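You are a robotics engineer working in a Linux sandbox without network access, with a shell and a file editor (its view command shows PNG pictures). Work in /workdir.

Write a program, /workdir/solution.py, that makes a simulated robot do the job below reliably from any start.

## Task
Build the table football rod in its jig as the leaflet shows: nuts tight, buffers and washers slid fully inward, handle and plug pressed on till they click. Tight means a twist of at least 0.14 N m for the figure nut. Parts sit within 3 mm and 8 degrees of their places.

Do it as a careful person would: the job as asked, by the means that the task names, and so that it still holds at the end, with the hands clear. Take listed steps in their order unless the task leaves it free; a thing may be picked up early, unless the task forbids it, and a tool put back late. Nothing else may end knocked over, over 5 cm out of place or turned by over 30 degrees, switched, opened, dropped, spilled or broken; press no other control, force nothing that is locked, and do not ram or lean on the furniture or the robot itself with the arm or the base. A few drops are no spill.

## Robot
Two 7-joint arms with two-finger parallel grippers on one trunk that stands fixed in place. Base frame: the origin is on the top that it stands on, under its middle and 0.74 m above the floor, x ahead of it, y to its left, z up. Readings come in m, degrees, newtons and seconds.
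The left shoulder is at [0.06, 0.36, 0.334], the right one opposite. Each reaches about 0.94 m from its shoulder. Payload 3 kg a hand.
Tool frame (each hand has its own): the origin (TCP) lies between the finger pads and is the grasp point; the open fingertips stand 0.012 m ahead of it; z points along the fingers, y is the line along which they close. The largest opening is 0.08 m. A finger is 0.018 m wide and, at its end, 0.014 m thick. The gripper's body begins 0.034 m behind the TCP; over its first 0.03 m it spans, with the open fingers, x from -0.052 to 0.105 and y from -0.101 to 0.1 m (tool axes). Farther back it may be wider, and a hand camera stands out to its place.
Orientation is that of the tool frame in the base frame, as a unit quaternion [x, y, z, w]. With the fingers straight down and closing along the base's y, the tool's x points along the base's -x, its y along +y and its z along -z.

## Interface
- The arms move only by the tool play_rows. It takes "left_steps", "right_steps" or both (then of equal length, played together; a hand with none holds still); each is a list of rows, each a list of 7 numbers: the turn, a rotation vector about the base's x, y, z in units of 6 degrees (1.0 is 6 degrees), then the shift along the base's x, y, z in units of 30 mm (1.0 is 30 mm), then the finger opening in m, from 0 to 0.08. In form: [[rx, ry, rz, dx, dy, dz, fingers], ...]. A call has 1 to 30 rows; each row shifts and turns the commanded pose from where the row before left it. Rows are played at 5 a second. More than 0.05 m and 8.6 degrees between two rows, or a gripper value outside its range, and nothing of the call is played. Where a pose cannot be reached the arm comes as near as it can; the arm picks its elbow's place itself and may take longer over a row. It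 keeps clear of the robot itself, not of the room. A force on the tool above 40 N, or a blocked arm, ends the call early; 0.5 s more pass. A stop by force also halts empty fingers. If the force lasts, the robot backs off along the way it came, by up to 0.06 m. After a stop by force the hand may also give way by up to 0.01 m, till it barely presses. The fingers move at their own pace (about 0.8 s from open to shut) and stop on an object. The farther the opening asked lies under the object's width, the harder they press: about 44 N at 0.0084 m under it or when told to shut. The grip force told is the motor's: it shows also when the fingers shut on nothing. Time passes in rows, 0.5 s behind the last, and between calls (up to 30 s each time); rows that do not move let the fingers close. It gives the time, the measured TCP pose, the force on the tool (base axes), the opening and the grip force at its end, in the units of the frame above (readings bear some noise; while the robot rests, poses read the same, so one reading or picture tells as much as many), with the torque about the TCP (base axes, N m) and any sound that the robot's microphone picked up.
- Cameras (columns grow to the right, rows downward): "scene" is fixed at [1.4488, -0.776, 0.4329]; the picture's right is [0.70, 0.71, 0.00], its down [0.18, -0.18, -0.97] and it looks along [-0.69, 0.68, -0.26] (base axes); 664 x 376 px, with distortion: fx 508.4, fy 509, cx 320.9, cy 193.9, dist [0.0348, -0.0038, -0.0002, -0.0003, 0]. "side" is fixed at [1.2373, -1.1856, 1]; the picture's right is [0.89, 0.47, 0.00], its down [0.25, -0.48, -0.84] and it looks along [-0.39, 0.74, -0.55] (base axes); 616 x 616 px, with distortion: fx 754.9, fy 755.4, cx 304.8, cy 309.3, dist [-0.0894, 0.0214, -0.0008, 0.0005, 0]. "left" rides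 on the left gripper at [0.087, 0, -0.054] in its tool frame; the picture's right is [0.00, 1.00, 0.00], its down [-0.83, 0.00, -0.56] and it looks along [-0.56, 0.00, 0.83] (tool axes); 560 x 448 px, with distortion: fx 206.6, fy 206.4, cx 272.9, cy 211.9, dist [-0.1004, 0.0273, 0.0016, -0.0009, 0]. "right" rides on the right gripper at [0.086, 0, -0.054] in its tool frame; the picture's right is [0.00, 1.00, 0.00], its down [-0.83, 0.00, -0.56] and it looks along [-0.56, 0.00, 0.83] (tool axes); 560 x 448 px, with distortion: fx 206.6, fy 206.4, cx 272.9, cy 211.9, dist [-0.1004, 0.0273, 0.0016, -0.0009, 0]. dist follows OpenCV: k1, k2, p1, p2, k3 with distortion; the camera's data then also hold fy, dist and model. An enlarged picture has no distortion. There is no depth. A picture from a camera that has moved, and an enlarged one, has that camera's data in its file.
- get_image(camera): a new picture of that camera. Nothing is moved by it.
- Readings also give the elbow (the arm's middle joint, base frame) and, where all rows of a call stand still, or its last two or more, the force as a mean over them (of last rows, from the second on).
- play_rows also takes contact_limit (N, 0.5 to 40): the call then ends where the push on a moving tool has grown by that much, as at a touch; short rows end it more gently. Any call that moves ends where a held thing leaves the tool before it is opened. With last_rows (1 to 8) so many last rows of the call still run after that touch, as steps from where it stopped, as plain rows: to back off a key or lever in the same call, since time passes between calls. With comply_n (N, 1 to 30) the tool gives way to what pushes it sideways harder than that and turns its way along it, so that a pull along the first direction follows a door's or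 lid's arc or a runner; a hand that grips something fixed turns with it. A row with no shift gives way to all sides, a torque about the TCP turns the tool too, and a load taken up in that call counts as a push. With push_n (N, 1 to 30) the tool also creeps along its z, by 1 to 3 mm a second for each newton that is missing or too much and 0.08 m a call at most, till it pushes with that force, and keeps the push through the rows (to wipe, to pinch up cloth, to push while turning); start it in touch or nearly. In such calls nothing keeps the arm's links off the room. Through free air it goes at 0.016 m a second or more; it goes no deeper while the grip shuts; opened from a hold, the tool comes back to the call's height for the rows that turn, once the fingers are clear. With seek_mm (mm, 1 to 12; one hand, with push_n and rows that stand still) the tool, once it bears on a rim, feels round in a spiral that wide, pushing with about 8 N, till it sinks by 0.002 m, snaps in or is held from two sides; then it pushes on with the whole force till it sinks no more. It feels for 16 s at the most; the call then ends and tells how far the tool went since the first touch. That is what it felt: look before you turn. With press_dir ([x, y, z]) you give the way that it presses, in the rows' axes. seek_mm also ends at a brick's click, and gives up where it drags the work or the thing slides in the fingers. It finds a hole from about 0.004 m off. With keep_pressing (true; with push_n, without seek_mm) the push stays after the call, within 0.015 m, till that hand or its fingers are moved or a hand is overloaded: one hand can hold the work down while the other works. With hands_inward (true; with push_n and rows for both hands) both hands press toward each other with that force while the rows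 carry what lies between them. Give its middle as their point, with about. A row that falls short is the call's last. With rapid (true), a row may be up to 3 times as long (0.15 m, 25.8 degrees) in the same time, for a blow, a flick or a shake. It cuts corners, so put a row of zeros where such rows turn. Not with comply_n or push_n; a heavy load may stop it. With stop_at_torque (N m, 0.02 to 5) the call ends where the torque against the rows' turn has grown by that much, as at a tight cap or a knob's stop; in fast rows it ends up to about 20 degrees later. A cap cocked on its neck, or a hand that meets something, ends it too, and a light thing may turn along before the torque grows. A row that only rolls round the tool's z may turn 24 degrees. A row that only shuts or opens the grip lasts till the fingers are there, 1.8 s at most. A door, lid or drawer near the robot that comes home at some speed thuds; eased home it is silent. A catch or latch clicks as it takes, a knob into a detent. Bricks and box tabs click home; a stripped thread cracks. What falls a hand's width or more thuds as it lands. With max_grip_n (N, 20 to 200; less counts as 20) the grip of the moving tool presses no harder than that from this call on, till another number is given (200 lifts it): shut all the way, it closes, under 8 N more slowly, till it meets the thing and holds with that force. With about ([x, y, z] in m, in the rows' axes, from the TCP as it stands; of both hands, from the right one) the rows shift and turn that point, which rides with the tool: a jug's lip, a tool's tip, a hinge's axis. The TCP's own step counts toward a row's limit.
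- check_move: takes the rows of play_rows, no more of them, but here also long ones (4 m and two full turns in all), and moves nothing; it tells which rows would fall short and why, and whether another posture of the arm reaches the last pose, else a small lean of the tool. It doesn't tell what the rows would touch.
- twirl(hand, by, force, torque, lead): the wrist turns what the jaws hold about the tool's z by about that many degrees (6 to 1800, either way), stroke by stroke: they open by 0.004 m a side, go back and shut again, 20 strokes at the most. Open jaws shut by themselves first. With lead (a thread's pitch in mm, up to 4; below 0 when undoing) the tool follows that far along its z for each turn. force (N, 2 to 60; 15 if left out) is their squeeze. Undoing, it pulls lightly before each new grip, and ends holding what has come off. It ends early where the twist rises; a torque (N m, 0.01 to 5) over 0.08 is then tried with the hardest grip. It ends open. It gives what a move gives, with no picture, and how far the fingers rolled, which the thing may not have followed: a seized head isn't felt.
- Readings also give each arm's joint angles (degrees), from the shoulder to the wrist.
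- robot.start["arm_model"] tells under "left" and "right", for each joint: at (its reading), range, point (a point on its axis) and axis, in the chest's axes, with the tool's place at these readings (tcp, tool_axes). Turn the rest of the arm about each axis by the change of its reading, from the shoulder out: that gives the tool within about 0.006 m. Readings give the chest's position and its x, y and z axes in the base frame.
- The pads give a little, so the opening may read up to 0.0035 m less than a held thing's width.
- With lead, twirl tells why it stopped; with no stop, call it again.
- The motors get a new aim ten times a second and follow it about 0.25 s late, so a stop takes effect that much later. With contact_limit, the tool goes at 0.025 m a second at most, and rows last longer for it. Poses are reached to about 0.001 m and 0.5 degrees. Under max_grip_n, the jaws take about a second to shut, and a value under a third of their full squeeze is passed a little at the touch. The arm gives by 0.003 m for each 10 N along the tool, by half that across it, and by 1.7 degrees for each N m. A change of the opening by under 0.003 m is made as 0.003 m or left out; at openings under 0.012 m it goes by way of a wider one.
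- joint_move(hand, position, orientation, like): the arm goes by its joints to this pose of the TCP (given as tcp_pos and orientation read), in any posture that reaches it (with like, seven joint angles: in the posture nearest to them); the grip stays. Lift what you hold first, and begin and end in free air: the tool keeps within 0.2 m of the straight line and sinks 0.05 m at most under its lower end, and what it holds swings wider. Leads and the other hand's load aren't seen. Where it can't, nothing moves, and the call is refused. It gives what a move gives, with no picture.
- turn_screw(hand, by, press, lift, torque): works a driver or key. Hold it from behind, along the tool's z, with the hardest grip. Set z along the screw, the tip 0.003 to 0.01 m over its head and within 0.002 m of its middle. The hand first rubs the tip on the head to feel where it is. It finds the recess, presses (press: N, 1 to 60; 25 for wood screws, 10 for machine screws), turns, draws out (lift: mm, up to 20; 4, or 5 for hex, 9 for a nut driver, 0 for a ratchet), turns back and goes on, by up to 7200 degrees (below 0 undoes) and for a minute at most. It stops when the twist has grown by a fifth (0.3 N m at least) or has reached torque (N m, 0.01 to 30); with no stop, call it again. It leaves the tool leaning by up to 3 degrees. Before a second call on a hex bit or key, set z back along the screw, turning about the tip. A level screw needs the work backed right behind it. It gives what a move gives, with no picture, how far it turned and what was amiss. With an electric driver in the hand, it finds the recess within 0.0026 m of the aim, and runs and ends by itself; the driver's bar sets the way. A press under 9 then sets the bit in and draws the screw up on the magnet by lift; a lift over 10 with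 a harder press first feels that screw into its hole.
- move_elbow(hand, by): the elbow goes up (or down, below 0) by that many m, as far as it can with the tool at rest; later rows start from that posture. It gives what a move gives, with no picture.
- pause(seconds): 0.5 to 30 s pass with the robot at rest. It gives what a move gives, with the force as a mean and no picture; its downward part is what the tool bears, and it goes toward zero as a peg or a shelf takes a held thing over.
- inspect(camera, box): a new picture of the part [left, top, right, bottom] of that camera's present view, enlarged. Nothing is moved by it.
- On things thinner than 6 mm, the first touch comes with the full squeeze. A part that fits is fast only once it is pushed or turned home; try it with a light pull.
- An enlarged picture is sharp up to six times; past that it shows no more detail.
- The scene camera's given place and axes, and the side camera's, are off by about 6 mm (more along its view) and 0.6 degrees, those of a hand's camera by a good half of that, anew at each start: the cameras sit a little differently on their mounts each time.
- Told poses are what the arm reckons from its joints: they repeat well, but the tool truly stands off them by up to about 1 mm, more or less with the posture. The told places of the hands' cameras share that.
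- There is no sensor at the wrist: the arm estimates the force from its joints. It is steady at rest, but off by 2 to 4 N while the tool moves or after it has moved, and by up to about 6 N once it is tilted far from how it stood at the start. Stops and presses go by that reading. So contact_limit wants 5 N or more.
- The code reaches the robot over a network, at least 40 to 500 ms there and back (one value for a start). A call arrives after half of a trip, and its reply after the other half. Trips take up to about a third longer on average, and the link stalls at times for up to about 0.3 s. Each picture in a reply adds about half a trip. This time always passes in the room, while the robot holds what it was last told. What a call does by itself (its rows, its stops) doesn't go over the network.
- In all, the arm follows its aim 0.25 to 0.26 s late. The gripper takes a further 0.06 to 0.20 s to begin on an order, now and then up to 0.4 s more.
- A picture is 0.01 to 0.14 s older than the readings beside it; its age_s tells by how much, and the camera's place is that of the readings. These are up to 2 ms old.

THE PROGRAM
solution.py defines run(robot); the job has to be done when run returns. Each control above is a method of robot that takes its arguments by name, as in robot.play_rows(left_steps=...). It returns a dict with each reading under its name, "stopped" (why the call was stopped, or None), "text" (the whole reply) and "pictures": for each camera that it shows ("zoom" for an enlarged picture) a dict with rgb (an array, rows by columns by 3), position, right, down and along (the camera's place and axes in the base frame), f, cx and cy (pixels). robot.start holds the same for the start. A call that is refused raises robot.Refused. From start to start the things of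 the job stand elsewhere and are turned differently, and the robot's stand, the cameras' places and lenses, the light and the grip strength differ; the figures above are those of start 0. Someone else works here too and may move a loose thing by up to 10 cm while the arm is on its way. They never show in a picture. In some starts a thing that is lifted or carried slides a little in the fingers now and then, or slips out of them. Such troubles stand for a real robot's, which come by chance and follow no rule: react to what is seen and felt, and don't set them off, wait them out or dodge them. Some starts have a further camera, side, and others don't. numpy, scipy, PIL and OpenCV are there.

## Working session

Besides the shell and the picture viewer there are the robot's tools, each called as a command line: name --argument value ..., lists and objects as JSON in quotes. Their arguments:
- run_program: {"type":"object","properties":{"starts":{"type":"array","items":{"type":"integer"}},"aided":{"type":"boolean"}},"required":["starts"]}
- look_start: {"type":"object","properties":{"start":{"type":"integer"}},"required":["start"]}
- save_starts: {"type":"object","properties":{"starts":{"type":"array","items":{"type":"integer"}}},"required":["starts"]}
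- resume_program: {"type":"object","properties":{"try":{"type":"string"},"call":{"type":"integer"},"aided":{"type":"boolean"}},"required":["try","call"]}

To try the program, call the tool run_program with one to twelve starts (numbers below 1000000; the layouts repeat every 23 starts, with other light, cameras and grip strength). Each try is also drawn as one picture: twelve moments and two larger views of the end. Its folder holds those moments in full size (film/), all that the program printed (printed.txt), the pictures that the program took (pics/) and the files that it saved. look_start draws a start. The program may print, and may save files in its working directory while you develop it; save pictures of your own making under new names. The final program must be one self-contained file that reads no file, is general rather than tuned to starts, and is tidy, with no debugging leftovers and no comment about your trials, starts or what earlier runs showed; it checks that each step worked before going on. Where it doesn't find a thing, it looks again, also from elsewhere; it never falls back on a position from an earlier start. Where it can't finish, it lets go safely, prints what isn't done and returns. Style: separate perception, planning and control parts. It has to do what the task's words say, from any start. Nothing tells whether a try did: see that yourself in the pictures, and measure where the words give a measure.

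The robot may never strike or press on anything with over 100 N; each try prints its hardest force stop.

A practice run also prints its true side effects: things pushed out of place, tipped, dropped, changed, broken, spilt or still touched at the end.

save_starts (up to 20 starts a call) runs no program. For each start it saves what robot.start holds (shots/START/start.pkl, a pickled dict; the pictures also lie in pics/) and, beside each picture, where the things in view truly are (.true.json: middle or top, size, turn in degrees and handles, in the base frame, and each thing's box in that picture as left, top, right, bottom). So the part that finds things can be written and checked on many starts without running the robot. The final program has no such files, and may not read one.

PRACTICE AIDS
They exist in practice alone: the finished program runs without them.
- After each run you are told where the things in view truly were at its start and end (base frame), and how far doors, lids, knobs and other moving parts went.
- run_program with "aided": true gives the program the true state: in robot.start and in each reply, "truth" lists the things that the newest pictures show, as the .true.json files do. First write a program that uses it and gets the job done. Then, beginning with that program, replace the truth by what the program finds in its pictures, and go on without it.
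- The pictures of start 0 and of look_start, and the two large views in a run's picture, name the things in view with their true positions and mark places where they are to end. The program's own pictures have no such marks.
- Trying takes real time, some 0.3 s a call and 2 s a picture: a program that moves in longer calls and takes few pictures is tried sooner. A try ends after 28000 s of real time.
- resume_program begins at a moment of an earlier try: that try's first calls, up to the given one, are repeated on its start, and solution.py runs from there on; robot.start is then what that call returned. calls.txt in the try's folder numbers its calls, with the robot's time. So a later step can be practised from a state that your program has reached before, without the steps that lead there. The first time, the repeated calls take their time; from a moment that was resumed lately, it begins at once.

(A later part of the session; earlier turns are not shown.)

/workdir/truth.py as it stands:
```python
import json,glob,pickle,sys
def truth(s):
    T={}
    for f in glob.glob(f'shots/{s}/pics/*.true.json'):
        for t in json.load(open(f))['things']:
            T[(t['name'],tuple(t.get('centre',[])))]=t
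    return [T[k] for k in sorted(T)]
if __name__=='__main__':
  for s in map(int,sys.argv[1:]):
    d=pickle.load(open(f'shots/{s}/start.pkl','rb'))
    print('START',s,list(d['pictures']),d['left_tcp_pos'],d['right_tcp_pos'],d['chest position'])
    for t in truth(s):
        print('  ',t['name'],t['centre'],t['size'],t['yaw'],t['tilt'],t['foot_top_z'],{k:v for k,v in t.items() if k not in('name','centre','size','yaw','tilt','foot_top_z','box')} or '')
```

View /workdir/m.png

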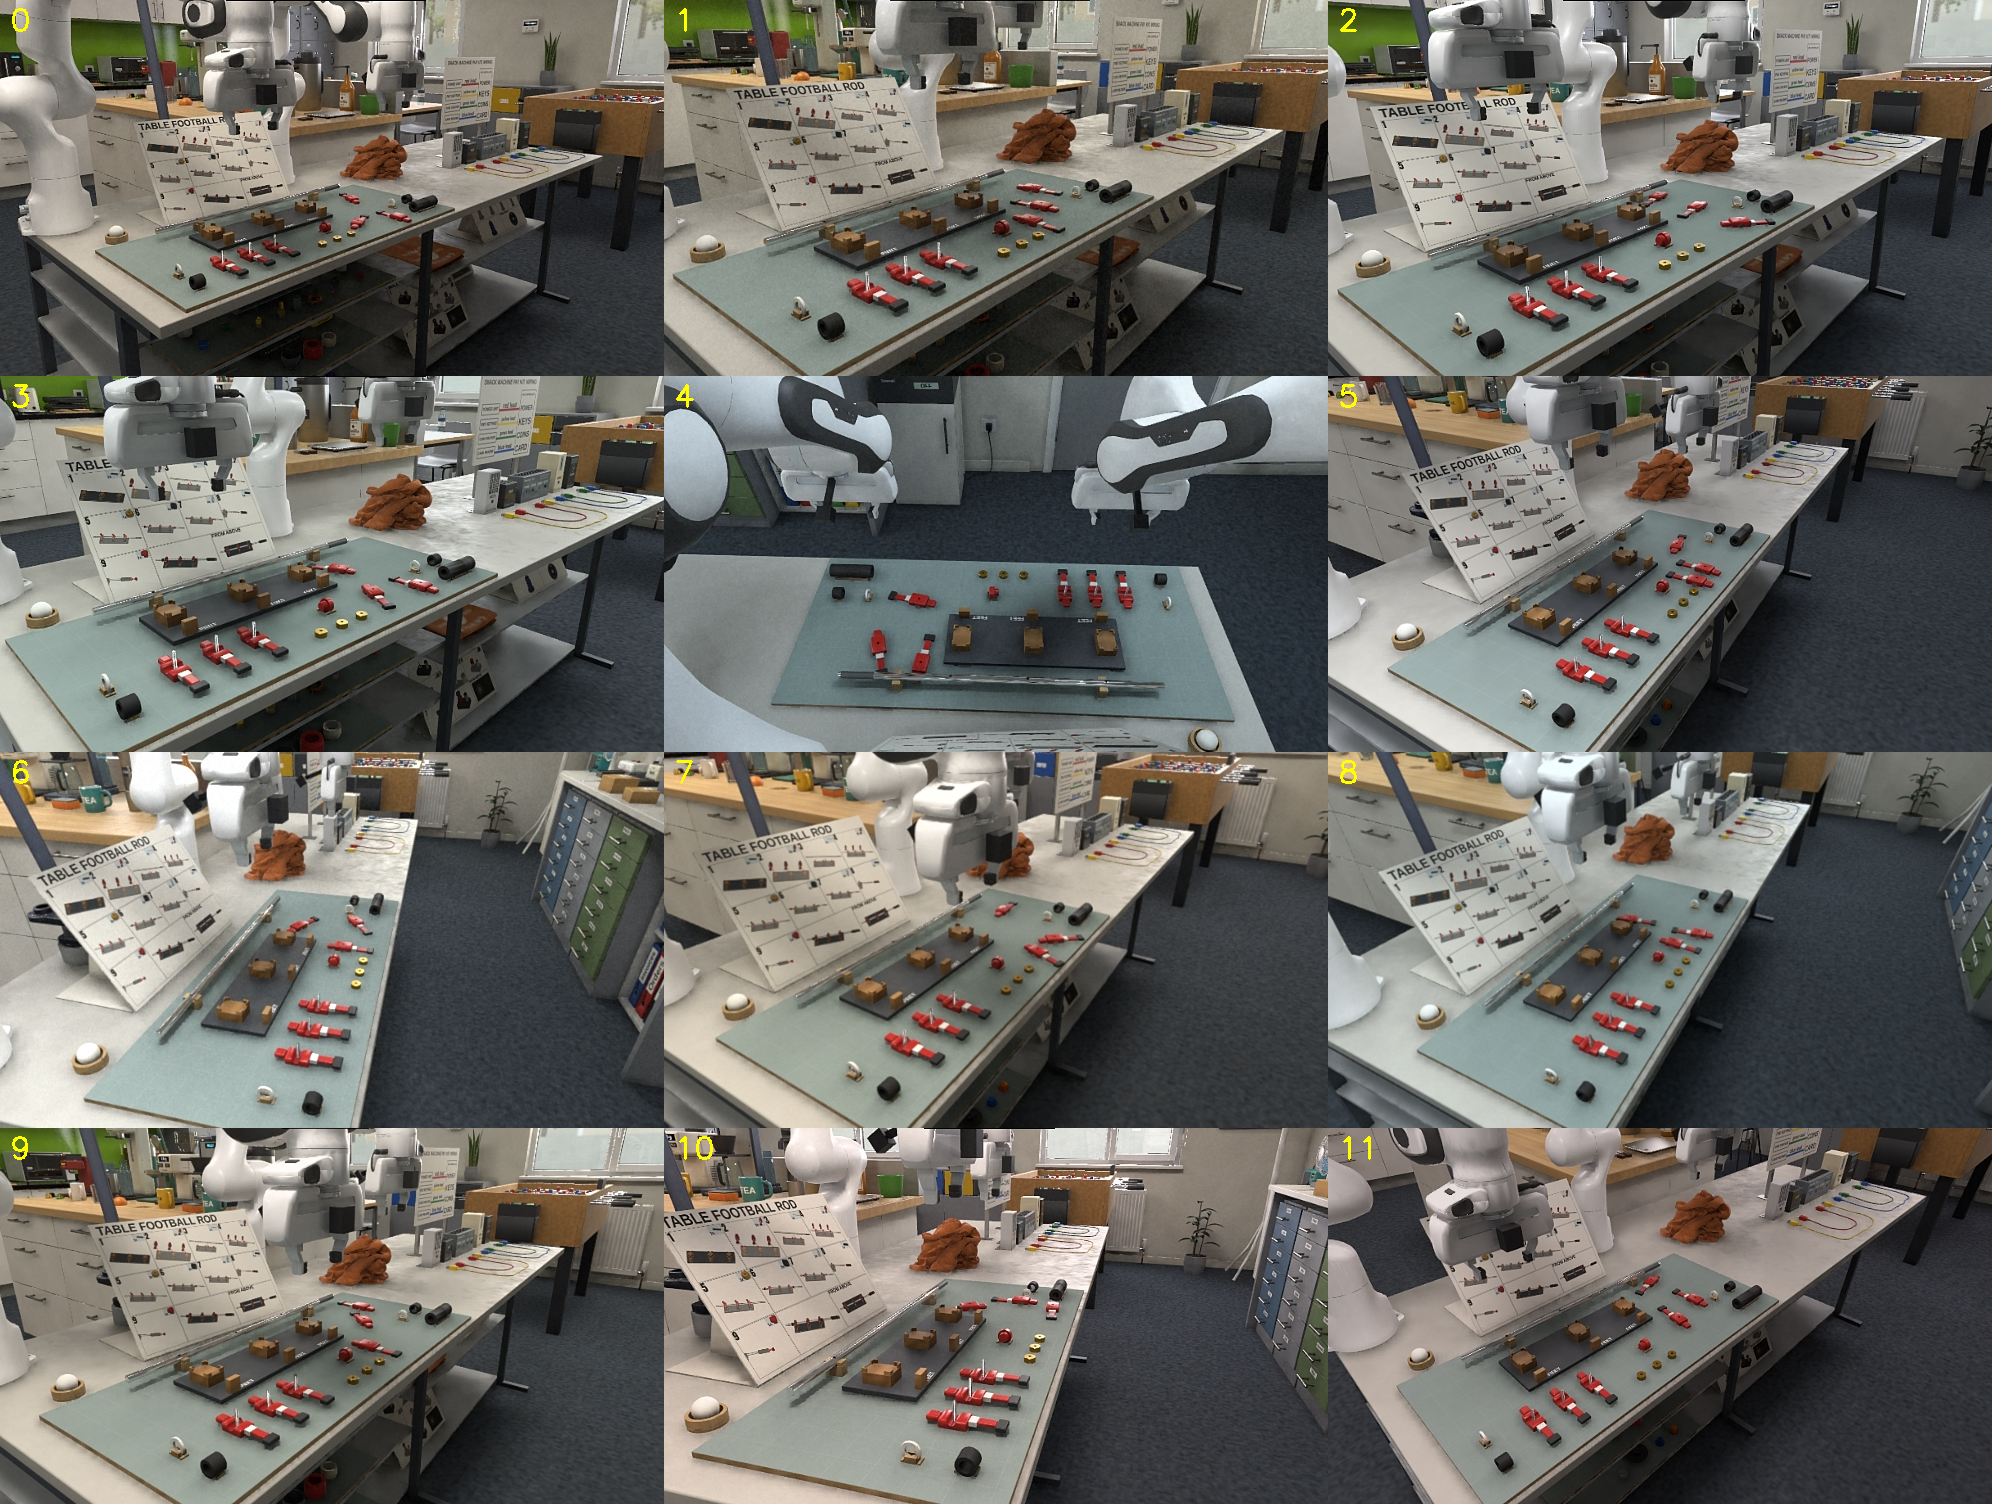

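```bash
cd /workdir; python3 -c "
from truth import *
import numpy as np
for s in range(23):
    T=truth(s)
    print(s,[(t['centre'][:2],t['yaw']) for t in T if t['name']=='figure front'],[ (t['centre'],t['yaw'],t['tilt']) for t in T if t['name'] in('handle plug','football rod')], len(T))
for s in range(26):
    d=pickle.load(open(f'shots/{s}/start.pkl','rb'))
    print(s,[(c,np.round(p['position'],2).tolist(),p['f']) for c,p in d['pictures'].items() if c in('scene','side')],[(p['f'],p['cx'],p['cy'],p['dist'][:2].tolist()) for c,p in d['pictures'].items() if c=='left'])
"
cat > solution.py <<'E'
import numpy as np, cv2
def run(robot):
    r=robot.inspect(camera='scene',box=[130,105,300,245]); print(r['text']); print({k:v for k,v in r['pictures']['zoom'].items() if k!='rgb'}, r['pictures']['zoom']['rgb'].shape)
    r=robot.inspect(camera='side',box=[50,170,260,380])
    r=robot.inspect(camera='side',box=[160,280,330,450])
    r=robot.inspect(camera='side',box=[280,240,420,380])
    print([m for m in dir(robot) if not m.startswith('_')])
E
```

```text
0 [([0.434, 0.351], -113.0), ([0.609, 0.199], -155.0), ([0.644, 0.301], -94.0)] [([0.361, 0.065, 0.035], 180.0, 90), ([0.596, 0.081, 0.022], -124.0, 94)] 16
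1 [([0.489, 0.356], 101.0), ([0.551, 0.253], -86.0), ([0.62, 0.165], 90.0)] [([0.361, 0.065, 0.035], 180.0, 90), ([0.596, 0.081, 0.022], -124.0, 94)] 16
2 [([0.392, 0.295], 11.0), ([0.516, 0.288], 8.0), ([0.657, 0.286], 139.0)] [([0.361, 0.065, 0.035], 180.0, 90), ([0.596, 0.081, 0.022], -124.0, 94)] 16
3 [([0.444, 0.245], -67.0), ([0.619, 0.199], 67.0), ([0.63, 0.303], -87.0)] [([0.361, 0.065, 0.035], 180.0, 90), ([0.596, 0.081, 0.022], -124.0, 94)] 16
4 [([0.419, 0.224], 83.0), ([0.428, 0.318], -73.0), ([0.574, 0.271], 167.0)] [([0.361, 0.065, 0.035], 180.0, 90), ([0.596, 0.081, 0.022], -124.0, 94)] 16
5 [([0.517, 0.313], -165.0), ([0.622, 0.217], -92.0), ([0.629, 0.154], -88.0)] [([0.361, 0.065, 0.035], 180.0, 90), ([0.596, 0.081, 0.022], -124.0, 94)] 16
6 [([0.47, 0.262], 154.0), ([0.619, 0.298], 37.0), ([0.62, 0.165], 90.0)] [([0.361, 0.065, 0.035], 180.0, 90), ([0.596, 0.081, 0.022], -124.0, 94)] 16
7 [([0.45, 0.374], -176.0), ([0.658, 0.184], 71.0), ([0.659, 0.283], 133.0)] [([0.361, 0.065, 0.035], 180.0, 90), ([0.596, 0.081, 0.022], -124.0, 94)] 16
8 [([0.46, 0.222], 104.0), ([0.62, 0.165], 90.0), ([0.627, 0.236], -79.0)] [([0.361, 0.065, 0.035], 180.0, 90), ([0.596, 0.081, 0.022], -124.0, 94)] 16
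9 [([0.429, 0.396], -94.0), ([0.499, 0.308], -128.0), ([0.62, 0.165], 90.0)] [([0.361, 0.065, 0.035], 180.0, 90), ([0.596, 0.081, 0.022], -124.0, 94)] 16
10 [([0.452, 0.248], -59.0), ([0.556, 0.34], -88.0), ([0.657, 0.294], 6.0)] [([0.361, 0.065, 0.035], 180.0, 90), ([0.596, 0.081, 0.022], -124.0, 94)] 16
11 [([0.4, 0.293], 15.0), ([0.532, 0.327], -87.0), ([0.562, 0.228], -97.0)] [([0.361, 0.065, 0.035], 180.0, 90), ([0.596, 0.081, 0.022], -124.0, 94)] 16
12 [([0.441, 0.333], -167.0), ([0.516, 0.321], 160.0), ([0.653, 0.286], -83.0)] [([0.361, 0.065, 0.035], 180.0, 90), ([0.596, 0.081, 0.022], -124.0, 94)] 16
13 [([0.432, 0.352], -37.0), ([0.615, 0.187], 7.0), ([0.62, 0.295], 90.0)] [([0.361, 0.065, 0.035], 180.0, 90), ([0.596, 0.081, 0.022], -124.0, 94)] 16
14 [([0.419, 0.321], 84.0), ([0.484, 0.239], -83.0), ([0.613, 0.267], 159.0)] [([0.361, 0.065, 0.035], 180.0, 90), ([0.596, 0.081, 0.022], -124.0, 94)] 16
15 [([0.449, 0.241], 73.0), ([0.486, 0.347], -145.0), ([0.62, 0.295], 90.0)] [([0.361, 0.065, 0.035], 180.0, 90), ([0.596, 0.081, 0.022], -124.0, 94)] 16
16 [([0.465, 0.273], -33.0), ([0.585, 0.26], 63.0), ([0.62, 0.165], 90.0)] [([0.361, 0.065, 0.035], 180.0, 90), ([0.596, 0.081, 0.022], -124.0, 94)] 16
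17 [([0.524, 0.368], -1.0), ([0.641, 0.302], -74.0), ([0.642, 0.202], 120.0)] [([0.361, 0.065, 0.035], 180.0, 90), ([0.596, 0.081, 0.022], -124.0, 94)] 16
18 [([0.444, 0.278], -112.0), ([0.469, 0.387], 103.0), ([0.613, 0.223], 175.0)] [([0.361, 0.065, 0.035], 180.0, 90), ([0.596, 0.081, 0.022], -124.0, 94)] 16
19 [([0.404, 0.268], -170.0), ([0.507, 0.297], 63.0), ([0.641, 0.281], 60.0)] [([0.361, 0.065, 0.035], 180.0, 90), ([0.596, 0.081, 0.022], -124.0, 94)] 16
20 [([0.418, 0.316], -114.0), ([0.62, 0.165], 90.0), ([0.625, 0.287], 42.0)] [([0.361, 0.065, 0.035], 180.0, 90), ([0.596, 0.081, 0.022], -124.0, 94)] 16
21 [([0.479, 0.27], 144.0), ([0.615, 0.339], -86.0), ([0.62, 0.23], 90.0)] [([0.361, 0.065, 0.035], 180.0, 90), ([0.596, 0.081, 0.022], -124.0, 94)] 16
22 [([0.432, 0.336], -27.0), ([0.502, 0.282], 177.0), ([0.617, 0.228], -68.0)] [([0.361, 0.065, 0.035], 180.0, 90), ([0.596, 0.081, 0.022], -124.0, 94)] 16
0 [('scene', [1.45, -0.78, 0.43], 508.4), ('side', [1.24, -1.19, 1.0], 754.9)] [(206.6, 272.9, 211.9, [-0.1004, 0.0273])]
1 [('scene', [1.14, -0.6, 0.35], 508.4), ('side', [1.21, 0.67, 1.09], 710.1)] [(206.6, 272.9, 211.9, [-0.1004, 0.0273])]
2 [('scene', [1.16, -0.58, 0.36], 493.9), ('side', [-0.07, 0.05, 0.8], 573.4)] [(206.6, 272.9, 211.9, [-0.1004, 0.0273])]
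3 [('scene', [1.23, -0.51, 0.41], 508.4), ('side', [1.29, 0.9, 0.81], 723.4)] [(206.6, 272.9, 211.9, [-0.1004, 0.0273])]
4 [('scene', [-0.08, 0.07, 0.8], 439.3), ('side', [0.87, 0.18, 1.04], 522.4)] [(206.6, 272.9, 211.9, [-0.1004, 0.0273])]
5 [('scene', [1.0, -0.65, 0.51], 442.9), ('side', [1.21, -0.52, 1.09], 681.9)] [(206.6, 272.9, 211.9, [-0.1004, 0.0273])]
6 [('scene', [0.76, -0.73, 0.51], 414.5), ('side', [0.87, 0.54, 0.89], 537.9)] [(206.6, 272.9, 211.9, [-0.1004, 0.0273])]
7 [('scene', [1.02, -0.64, 0.5], 443.6), ('side', [1.28, -0.94, 1.28], 754.9)] [(206.6, 272.9, 211.9, [-0.1004, 0.0273])]
8 [('scene', [0.92, -0.63, 0.61], 397.2), ('side', [1.19, -1.23, 0.96], 754.9)] [(206.6, 272.9, 211.9, [-0.1004, 0.0273])]
9 [('scene', [1.06, -0.64, 0.39], 463.5), ('side', [1.35, -0.96, 1.2], 754.9)] [(206.6, 272.9, 211.9, [-0.1004, 0.0273])]
10 [('scene', [0.8, -0.76, 0.37], 477.3), ('side', [1.23, 0.81, 0.94], 709.4)] [(206.6, 272.9, 211.9, [-0.1004, 0.0273])]
11 [('scene', [1.14, -0.45, 0.66], 417.5), ('side', [1.19, 0.71, 1.09], 721.5)] [(206.6, 272.9, 211.9, [-0.1004, 0.0273])]
12 [('scene', [1.35, -0.82, 0.55], 508.4), ('side', [0.9, 0.73, 0.7], 565.8)] [(206.6, 272.9, 211.9, [-0.1004, 0.0273])]
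13 [('scene', [1.16, -0.42, 0.69], 447.2), ('side', [1.2, -1.17, 1.1], 754.9)] [(206.6, 272.9, 211.9, [-0.1004, 0.0273])]
14 [('scene', [0.85, -0.91, 0.88], 508.4), ('side', [1.41, -1.0, 1.1], 754.9)] [(206.6, 272.9, 211.9, [-0.1004, 0.0273])]
15 [('scene', [0.97, 0.6, 0.81], 391.8), ('side', [1.5, -1.4, 1.45], 754.9)] [(206.6, 272.9, 211.9, [-0.1004, 0.0273])]
16 [('scene', [0.66, -0.79, 0.4], 448.3), ('side', [1.23, -0.68, 1.5], 754.9)] [(206.6, 272.9, 211.9, [-0.1004, 0.0273])]
17 [('scene', [0.92, -0.63, 0.64], 398.5), ('side', [1.33, 0.87, 0.82], 724.7)] [(206.6, 272.9, 211.9, [-0.1004, 0.0273])]
18 [('scene', [1.07, -0.44, 0.72], 407.2), ('side', [1.48, -0.88, 1.17], 754.9)] [(206.6, 272.9, 211.9, [-0.1004, 0.0273])]
19 [('scene', [1.11, -0.5, 0.62], 433.5), ('side', [1.4, 0.8, 0.79], 693.4)] [(206.6, 272.9, 211.9, [-0.1004, 0.0273])]
20 [('scene', [-0.06, 0.16, 0.79], 425.8), ('side', [0.82, -0.8, 1.03], 711.4)] [(206.6, 272.9, 211.9, [-0.1004, 0.0273])]
21 [('scene', [1.01, -0.87, 0.88], 508.4), ('side', [1.32, 0.86, 0.83], 713.6)] [(206.6, 272.9, 211.9, [-0.1004, 0.0273])]
22 [('scene', [1.1, -0.62, 0.37], 508.4), ('side', [1.09, -0.75, 0.96], 717.3)] [(206.6, 272.9, 211.9, [-0.1004, 0.0273])]
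23 [('scene', [1.21, -0.53, 0.35], 508.4), ('side', [0.98, 0.44, 0.9], 495.4)] [(206.6, 272.9, 211.9, [-0.1004, 0.0273])]
24 [('scene', [1.09, -0.59, 0.5], 465.4), ('side', [0.95, 0.52, 0.88], 539.9)] [(206.6, 272.9, 211.9, [-0.1004, 0.0273])]
25 [('scene', [1.07, -0.64, 0.4], 488.9), ('side', [0.89, 0.71, 0.74], 553.1)] [(206.6, 272.9, 211.9, [-0.1004, 0.0273])]
```

run_program --starts '[0]'

```text
start 0: the program ran to its end; ended at 2 s after 4 calls; force stops 0; side effects: none; picture: runs/003_start0/film.png
truly, at the start (base frame, m): figure back middle [0.62, -0.225, 0.028], turned 90.0 degrees; figure front middle [0.644, 0.301, 0.016], turned -94.0 degrees; figure back middle [0.62, -0.155, 0.028], turned 90.0 degrees; figure front middle [0.609, 0.199, 0.016], turned -155.0 degrees; figure back middle [0.62, -0.085, 0.028], turned 90.0 degrees; figure front middle [0.434, 0.351, 0.016], turned -113.0 degrees; football rod middle [0.361, 0.065, 0.035], turned 180.0 degrees; rod buffer middle [0.651, -0.315, 0.022], turned 180.0 degrees; rod washer middle [0.578, -0.315, 0.022], turned 0.0 degrees; rod buffer middle [0.581, 0.445, 0.022], turned 180.0 degrees; rod washer middle [0.578, 0.375, 0.022], turned 0.0 degrees; figure nut middle [0.66, 0.01, 0.014], turned 90.0 degrees; figure nut middle [0.66, 0.06, 0.014], turned 90.0 degrees; figure nut middle [0.66, 0.11, 0.014], turned 90.0 degrees; rod handle middle [0.651, 0.43, 0.025], turned 180.0 degrees; handle plug middle [0.596, 0.081, 0.022], turned -124.0 degrees
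truly, at the end (base frame, m): figure back middle [0.62, -0.225, 0.028], turned 90.0 degrees; figure front middle [0.644, 0.301, 0.016], turned -94.0 degrees; figure back middle [0.62, -0.155, 0.028], turned 90.0 degrees; figure front middle [0.609, 0.199, 0.016], turned -155.0 degrees; figure back middle [0.62, -0.085, 0.028], turned 90.0 degrees; figure front middle [0.434, 0.351, 0.016], turned -113.0 degrees; football rod middle [0.361, 0.065, 0.035], turned 180.0 degrees; rod buffer middle [0.651, -0.315, 0.022], turned 180.0 degrees; rod washer middle [0.578, -0.315, 0.022], turned 0.0 degrees; rod buffer middle [0.581, 0.445, 0.022], turned 180.0 degrees; rod washer middle [0.578, 0.375, 0.022], turned 0.0 degrees; figure nut middle [0.66, 0.01, 0.014], turned 90.0 degrees; figure nut middle [0.66, 0.06, 0.014], turned 90.0 degrees; figure nut middle [0.66, 0.11, 0.014], turned 90.0 degrees; rod handle middle [0.651, 0.43, 0.025], turned 180.0 degrees; handle plug middle [0.596, 0.081, 0.022], turned -124.0 degrees
2.70 times; it has an f, cx and cy of its own
{'position': array([ 1.4488, -0.776 ,  0.4329]), 'right': array([0.7039, 0.7103, 0.    ]), 'down': array([ 0.1817, -0.1801, -0.9667]), 'along': array([-0.6866,  0.6805, -0.2558]), 'f': 1370.2, 'cx': 615.9, 'cy': 239.0, 'age_s': 0.092} (377, 664, 3)
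['Refused', 'start']
```

```bash
cd /workdir; ls -R runs | head -50; cat runs/003_start0/calls.txt
```

```text
runs:
003_start0

runs/003_start0:
calls.txt
film
film.png
pics
printed.txt
solution.py

runs/003_start0/film:
00_0s.png
01_0s.png
02_0s.png
03_0s.png
04_0s.png
05_0s.png
06_2s.png
07_2s.png
08_2s.png
09_2s.png
10_2s.png
11_2s.png

runs/003_start0/pics:
000_left.json
000_left.png
000_right.json
000_right.png
000_scene.json
000_scene.png
000_side.json
000_side.png
001_zoom.json
001_zoom.png
002_zoom.json
002_zoom.png
003_zoom.json
003_zoom.png
004_zoom.json
004_zoom.png
1 0.2 s inspect
2 0.8 s inspect
3 1.3 s inspect
4 1.8 s inspect
```

View /workdir/runs/003_start0/film.png

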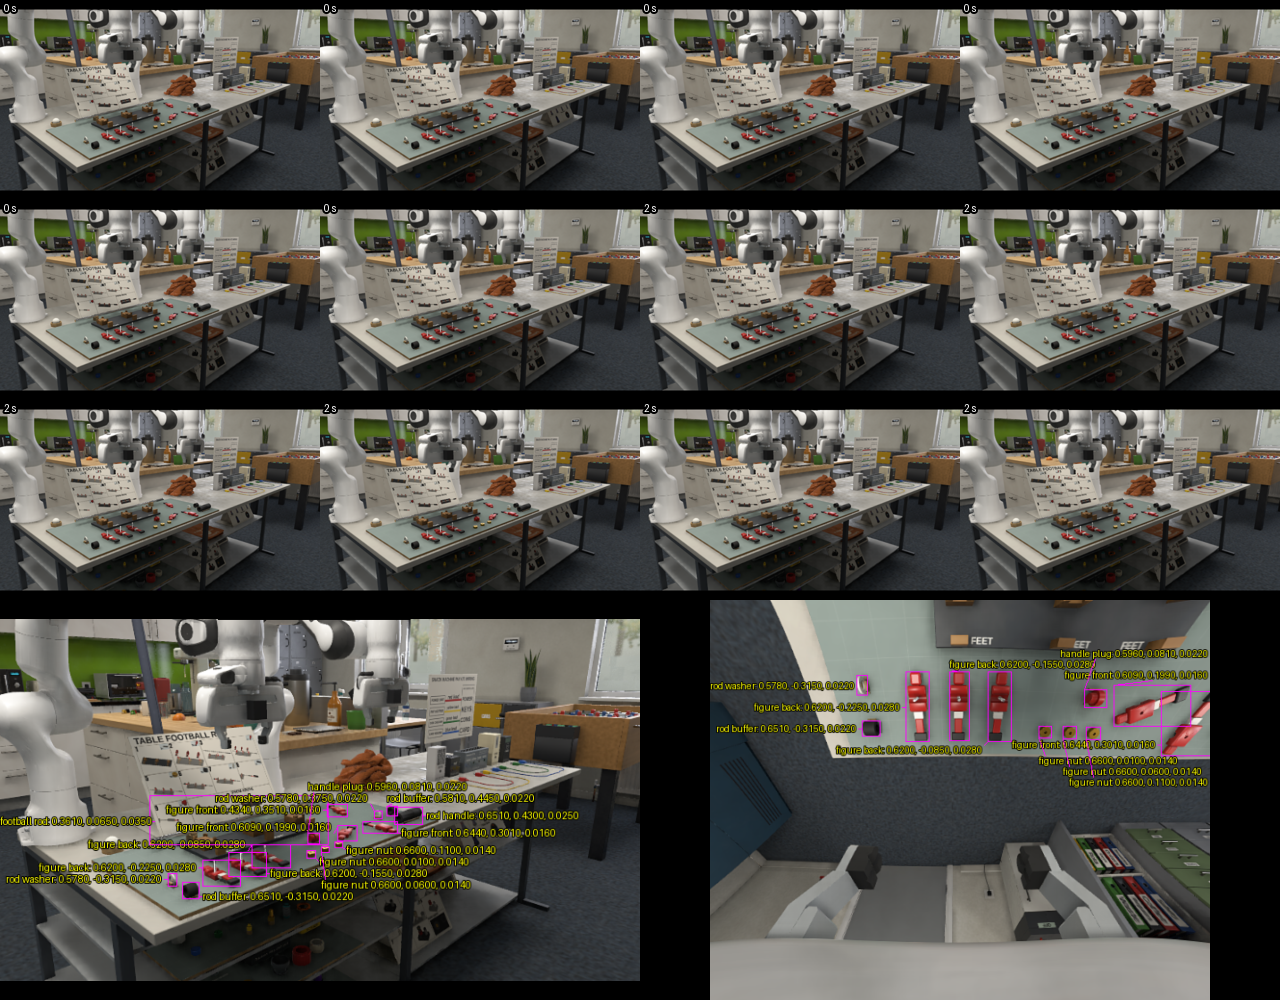

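View /workdir/runs/003_start0/pics/001_zoom.png

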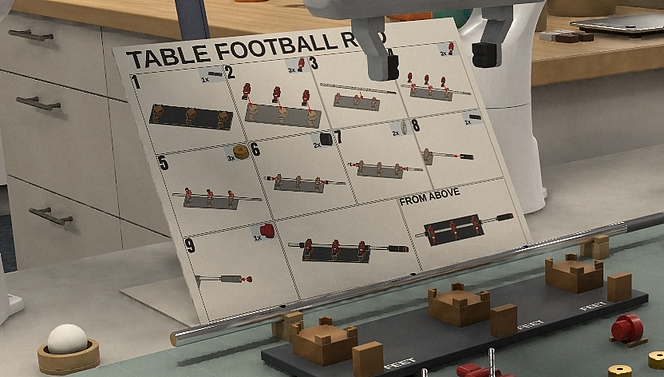

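View /workdir/runs/003_start0/pics/002_zoom.png

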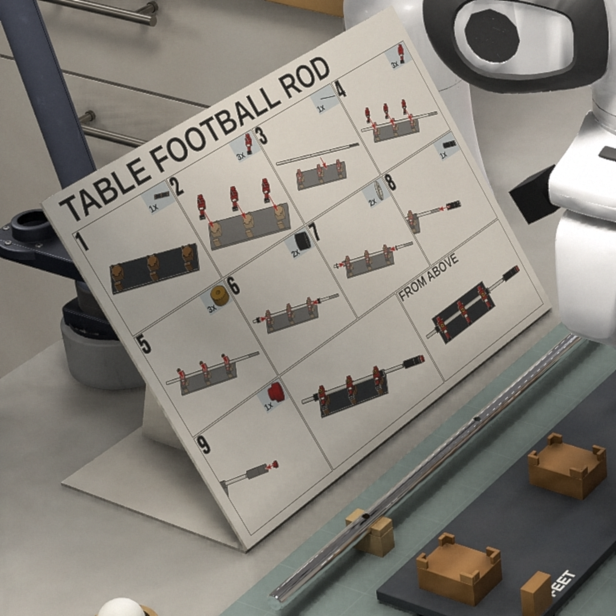

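View /workdir/runs/003_start0/pics/003_zoom.png

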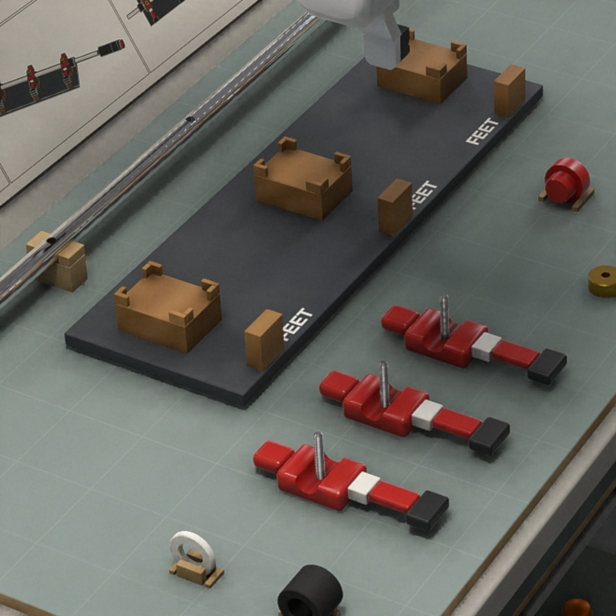

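View /workdir/runs/003_start0/pics/004_zoom.png

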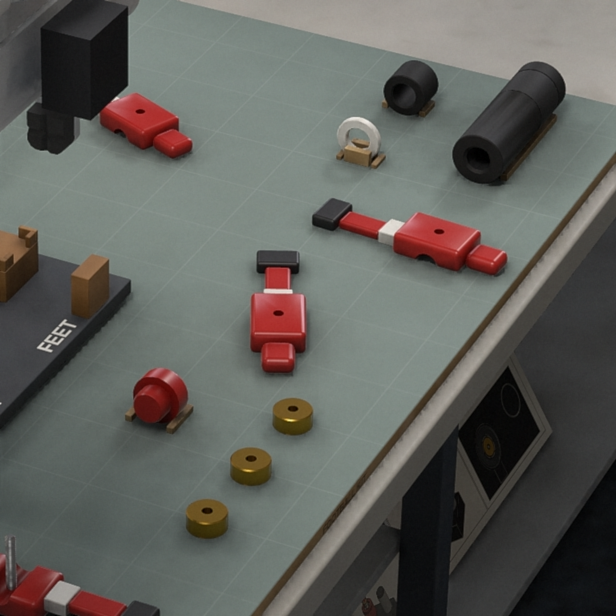

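```bash
cd /workdir; cat > solution.py <<'E'
import numpy as np, cv2
from scipy.spatial.transform import Rotation as R
def run(robot):
    s=robot.start
    # left hand: camera to look at the leaflet
    p=np.array(s['left_tcp_pos'])
    for cam,boxes in (('scene',[[60,70,170,132],[140,65,250,127],[80,110,190,172],[160,100,270,162],[90,150,200,212],[180,140,290,202]]),):
        for b in boxes:
            robot.inspect(camera=cam,box=b)
E
```

```text
(no output)
```

run_program --starts '[1]'

```text
start 1: the program ran to its end; ended at 1 s after 6 calls; force stops 0; side effects: none; picture: runs/004_start1/film.png
truly, at the start (base frame, m): figure back middle [0.619, -0.225, 0.028], turned 90.0 degrees; figure front middle [0.62, 0.165, 0.016], turned 90.0 degrees; figure back middle [0.619, -0.155, 0.028], turned 90.0 degrees; figure front middle [0.551, 0.253, 0.016], turned -86.0 degrees; figure back middle [0.619, -0.085, 0.028], turned 90.0 degrees; figure front middle [0.489, 0.356, 0.016], turned 101.0 degrees; football rod middle [0.361, 0.065, 0.035], turned 180.0 degrees; rod buffer middle [0.651, -0.315, 0.022], turned 180.0 degrees; rod washer middle [0.578, -0.315, 0.022], turned 0.0 degrees; rod buffer middle [0.581, 0.445, 0.022], turned 180.0 degrees; rod washer middle [0.579, 0.375, 0.022], turned 0.0 degrees; figure nut middle [0.66, 0.01, 0.014], turned 90.0 degrees; figure nut middle [0.66, 0.06, 0.014], turned 90.0 degrees; figure nut middle [0.66, 0.11, 0.014], turned 90.0 degrees; rod handle middle [0.651, 0.43, 0.025], turned 180.0 degrees; handle plug middle [0.596, 0.081, 0.022], turned -124.0 degrees
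truly, at the end (base frame, m): figure back middle [0.619, -0.225, 0.028], turned 90.0 degrees; figure front middle [0.62, 0.165, 0.016], turned 90.0 degrees; figure back middle [0.619, -0.155, 0.028], turned 90.0 degrees; figure front middle [0.551, 0.253, 0.016], turned -86.0 degrees; figure back middle [0.619, -0.085, 0.028], turned 90.0 degrees; figure front middle [0.489, 0.356, 0.016], turned 101.0 degrees; football rod middle [0.361, 0.065, 0.035], turned 180.0 degrees; rod buffer middle [0.651, -0.315, 0.022], turned 180.0 degrees; rod washer middle [0.578, -0.315, 0.022], turned 0.0 degrees; rod buffer middle [0.581, 0.445, 0.022], turned 180.0 degrees; rod washer middle [0.579, 0.375, 0.022], turned 0.0 degrees; figure nut middle [0.66, 0.01, 0.014], turned 90.0 degrees; figure nut middle [0.66, 0.06, 0.014], turned 90.0 degrees; figure nut middle [0.66, 0.11, 0.014], turned 90.0 degrees; rod handle middle [0.651, 0.43, 0.025], turned 180.0 degrees; handle plug middle [0.596, 0.081, 0.022], turned -124.0 degrees
```

```bash
cd /workdir; cat > mont.py <<'E'
import cv2,sys,numpy as np
# usage: mont.py out cols scale files...
out,cols,sc=sys.argv[1],int(sys.argv[2]),float(sys.argv[3])
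ims=[]
for f in sys.argv[4:]:
    im=cv2.imread(f); im=cv2.resize(im,None,fx=sc,fy=sc,interpolation=cv2.INTER_CUBIC if sc>1 else cv2.INTER_AREA)
    cv2.putText(im,f.split('/')[-1][:-4],(4,14),0,0.45,(0,255,255),1); ims.append(im)
H=max(i.shape[0] for i in ims);W=max(i.shape[1] for i in ims)
rows=(len(ims)+cols-1)//cols
M=np.zeros((rows*H,cols*W,3),np.uint8)
for k,i in enumerate(ims): M[k//cols*H:k//cols*H+i.shape[0],k%cols*W:k%cols*W+i.shape[1]]=i
cv2.imwrite(out,M)
E
python3 mont.py m.png 2 1.4 runs/004_start1/pics/00[1-6]_zoom.png
```

```text
(no output)
```

View /workdir/m.png

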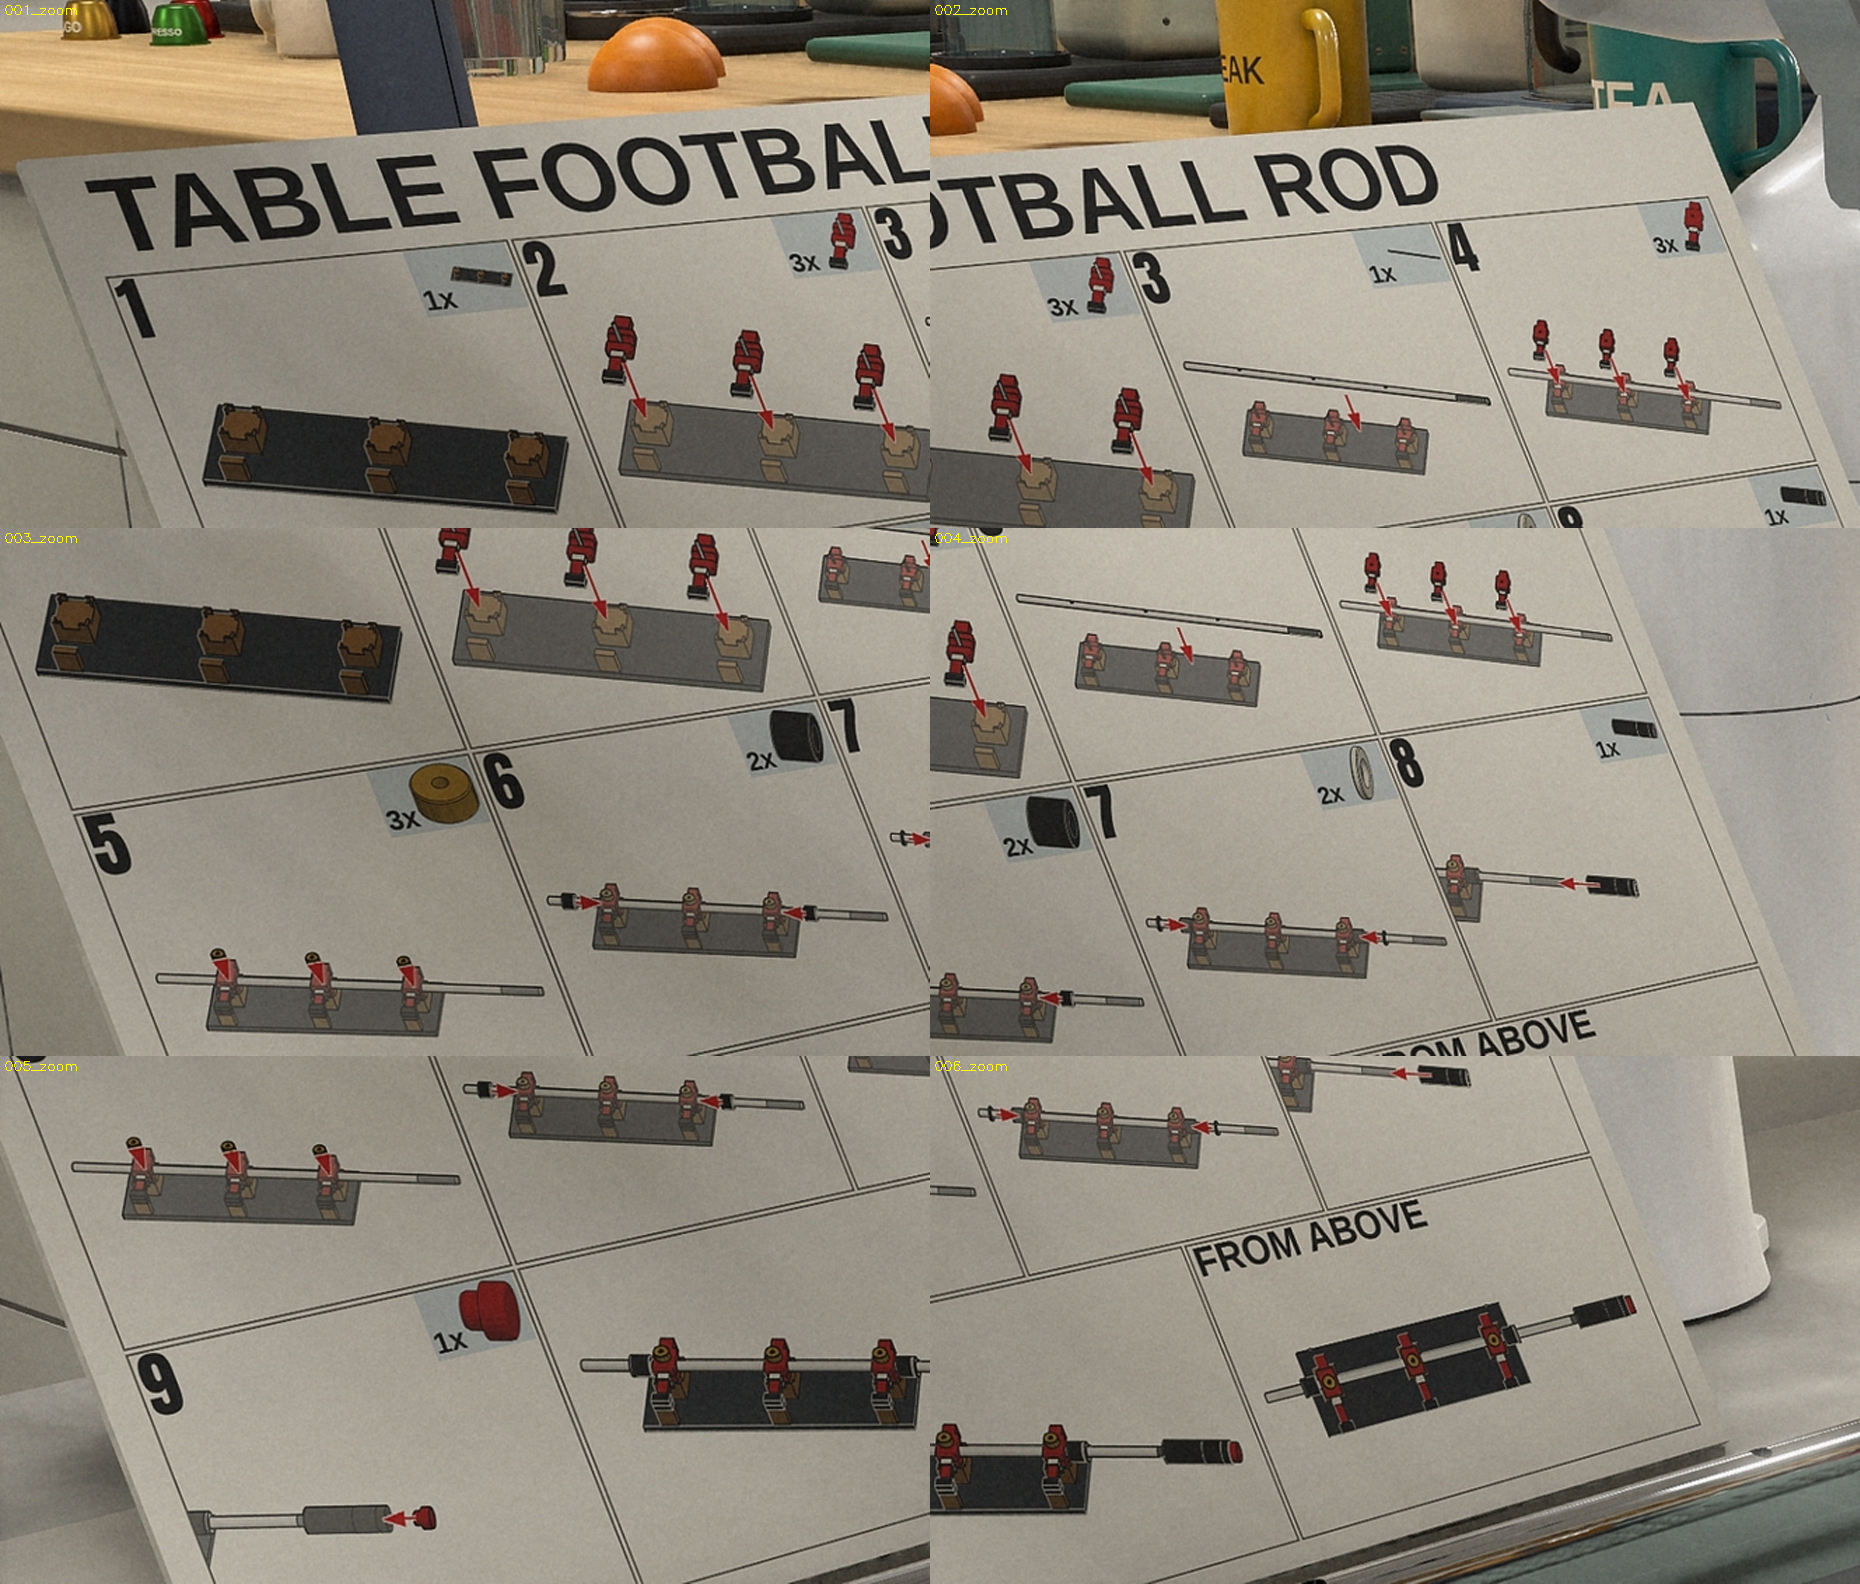

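```bash
cd /workdir; mkdir -p dev; cat > dev/base.py <<'E'
import numpy as np, cv2, time
from scipy.spatial.transform import Rotation as Rot
DOWN=np.array([[-1.,0,0],[0,1,0],[0,0,-1]])
def yawR(deg, tilt=0.0):
    return Rot.from_euler('z',deg,degrees=True).as_matrix()@Rot.from_euler('y',tilt,degrees=True).as_matrix()@DOWN
class B:
    def __init__(s,robot):
        s.r=robot; s.last=dict(robot.start); s.grip={h:s.last[h+'_finger_gap'] for h in('left','right')}
    def upd(s,r):
        s.last.update(r); return r
    def pose(s,h):
        return np.array(s.last[h+'_tcp_pos']),Rot.from_quat(s.last[h+'_orientation']).as_matrix()
    def rows(s,h,p,R,g,step=0.04,ang=8):
        p0,R0=s.pose(h)
        if R is None: R=R0
        d=np.array(p)-p0; w=Rot.from_matrix(R@R0.T).as_rotvec(degrees=True)
        n=int(max(1,np.ceil(np.linalg.norm(d)/step),np.ceil(np.linalg.norm(w)/ang)))
        return [[*(w/n/6),*(d/n/0.03),g] for i in range(n)]
    def go(s,h,p,R=None,g=None,step=0.04,still=0,**kw):
        if g is not None: s.grip[h]=g
        rows=s.rows(h,p,R,s.grip[h],step)+[[0]*6+[s.grip[h]]]*still
        for i in range(0,len(rows),30):
            r=s.upd(s.r.play_rows(**{h+'_steps':[[float(x) for x in q] for q in rows[i:i+30]]},**kw))
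            if r['stopped']: break
        return r
    def show(s,h,tag=''):
        l=s.last
        print(tag,'t',l['t'],l[h+'_tcp_pos'],l[h+'_orientation'],'F',l[h+'_contact_force'],'T',l[h+'_ft_torque'],'gap',l[h+'_finger_gap'],l[h+'_finger_force'],'stop',l['stopped'])
def proj(c,P):
    d=np.atleast_2d(P)-c['position']; z=d@c['along']; x=d@c['right']/z; y=d@c['down']/z
    if 'dist' in c:
        k1,k2,p1,p2,k3=c['dist']; r2=x*x+y*y; s=1+k1*r2+k2*r2*r2+k3*r2**3
        x,y=x*s+2*p1*x*y+p2*(r2+2*x*x),y*s+p1*(r2+2*y*y)+2*p2*x*y
    return np.c_[c['f']*x+c['cx'],c.get('fy',c['f'])*y+c['cy']]
E
cat > dev/e1.py <<'E'
def run(robot):
    b=B(robot)
    t=time.time()
    r=b.go('right',[0.52,-0.15,0.2],yawR(0)); print(r['text'], list(r), list(r['pictures']),time.time()-t)
    r=robot.get_image(camera='right'); print(r['text'], list(r), list(r['pictures']),time.time()-t)
    r=b.go('left',[0.52,0.25,0.25],yawR(0)); b.show('left')
    r=robot.get_image(camera='left')
    r=b.go('right',[0.52,-0.12,0.12],yawR(0)); b.show('right')
    r=robot.get_image(camera='right')
    r=robot.inspect(camera='right',box=[180,20,380,180]); print(r['text'],{k:v for k,v in r['pictures']['zoom'].items() if k!='rgb'},time.time()-t)
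    r=b.go('right',[0.66,-0.155,0.10],yawR(0)); b.show('right')
    r=robot.get_image(camera='right')
    r=robot.inspect(camera='right',box=[180,20,380,180])
    r=robot.inspect(camera='right',box=[140,200,420,424])
    r=robot.check_move(right_steps=[[0,0,15,0,0,0,0.08]]); print(r['text'],list(r))
    r=robot.check_move(right_steps=[[0,0,-15,0,0,0,0.08]]); print(r['text'])
    r=robot.check_move(right_steps=[[0,0,30,0,0,0,0.08]]); print(r['text'])
    r=robot.check_move(right_steps=[[0,0,-29,0,0,0,0.08]]); print(r['text'])
E
cat dev/base.py dev/e1.py > solution.py
```

```text
(no output)
```

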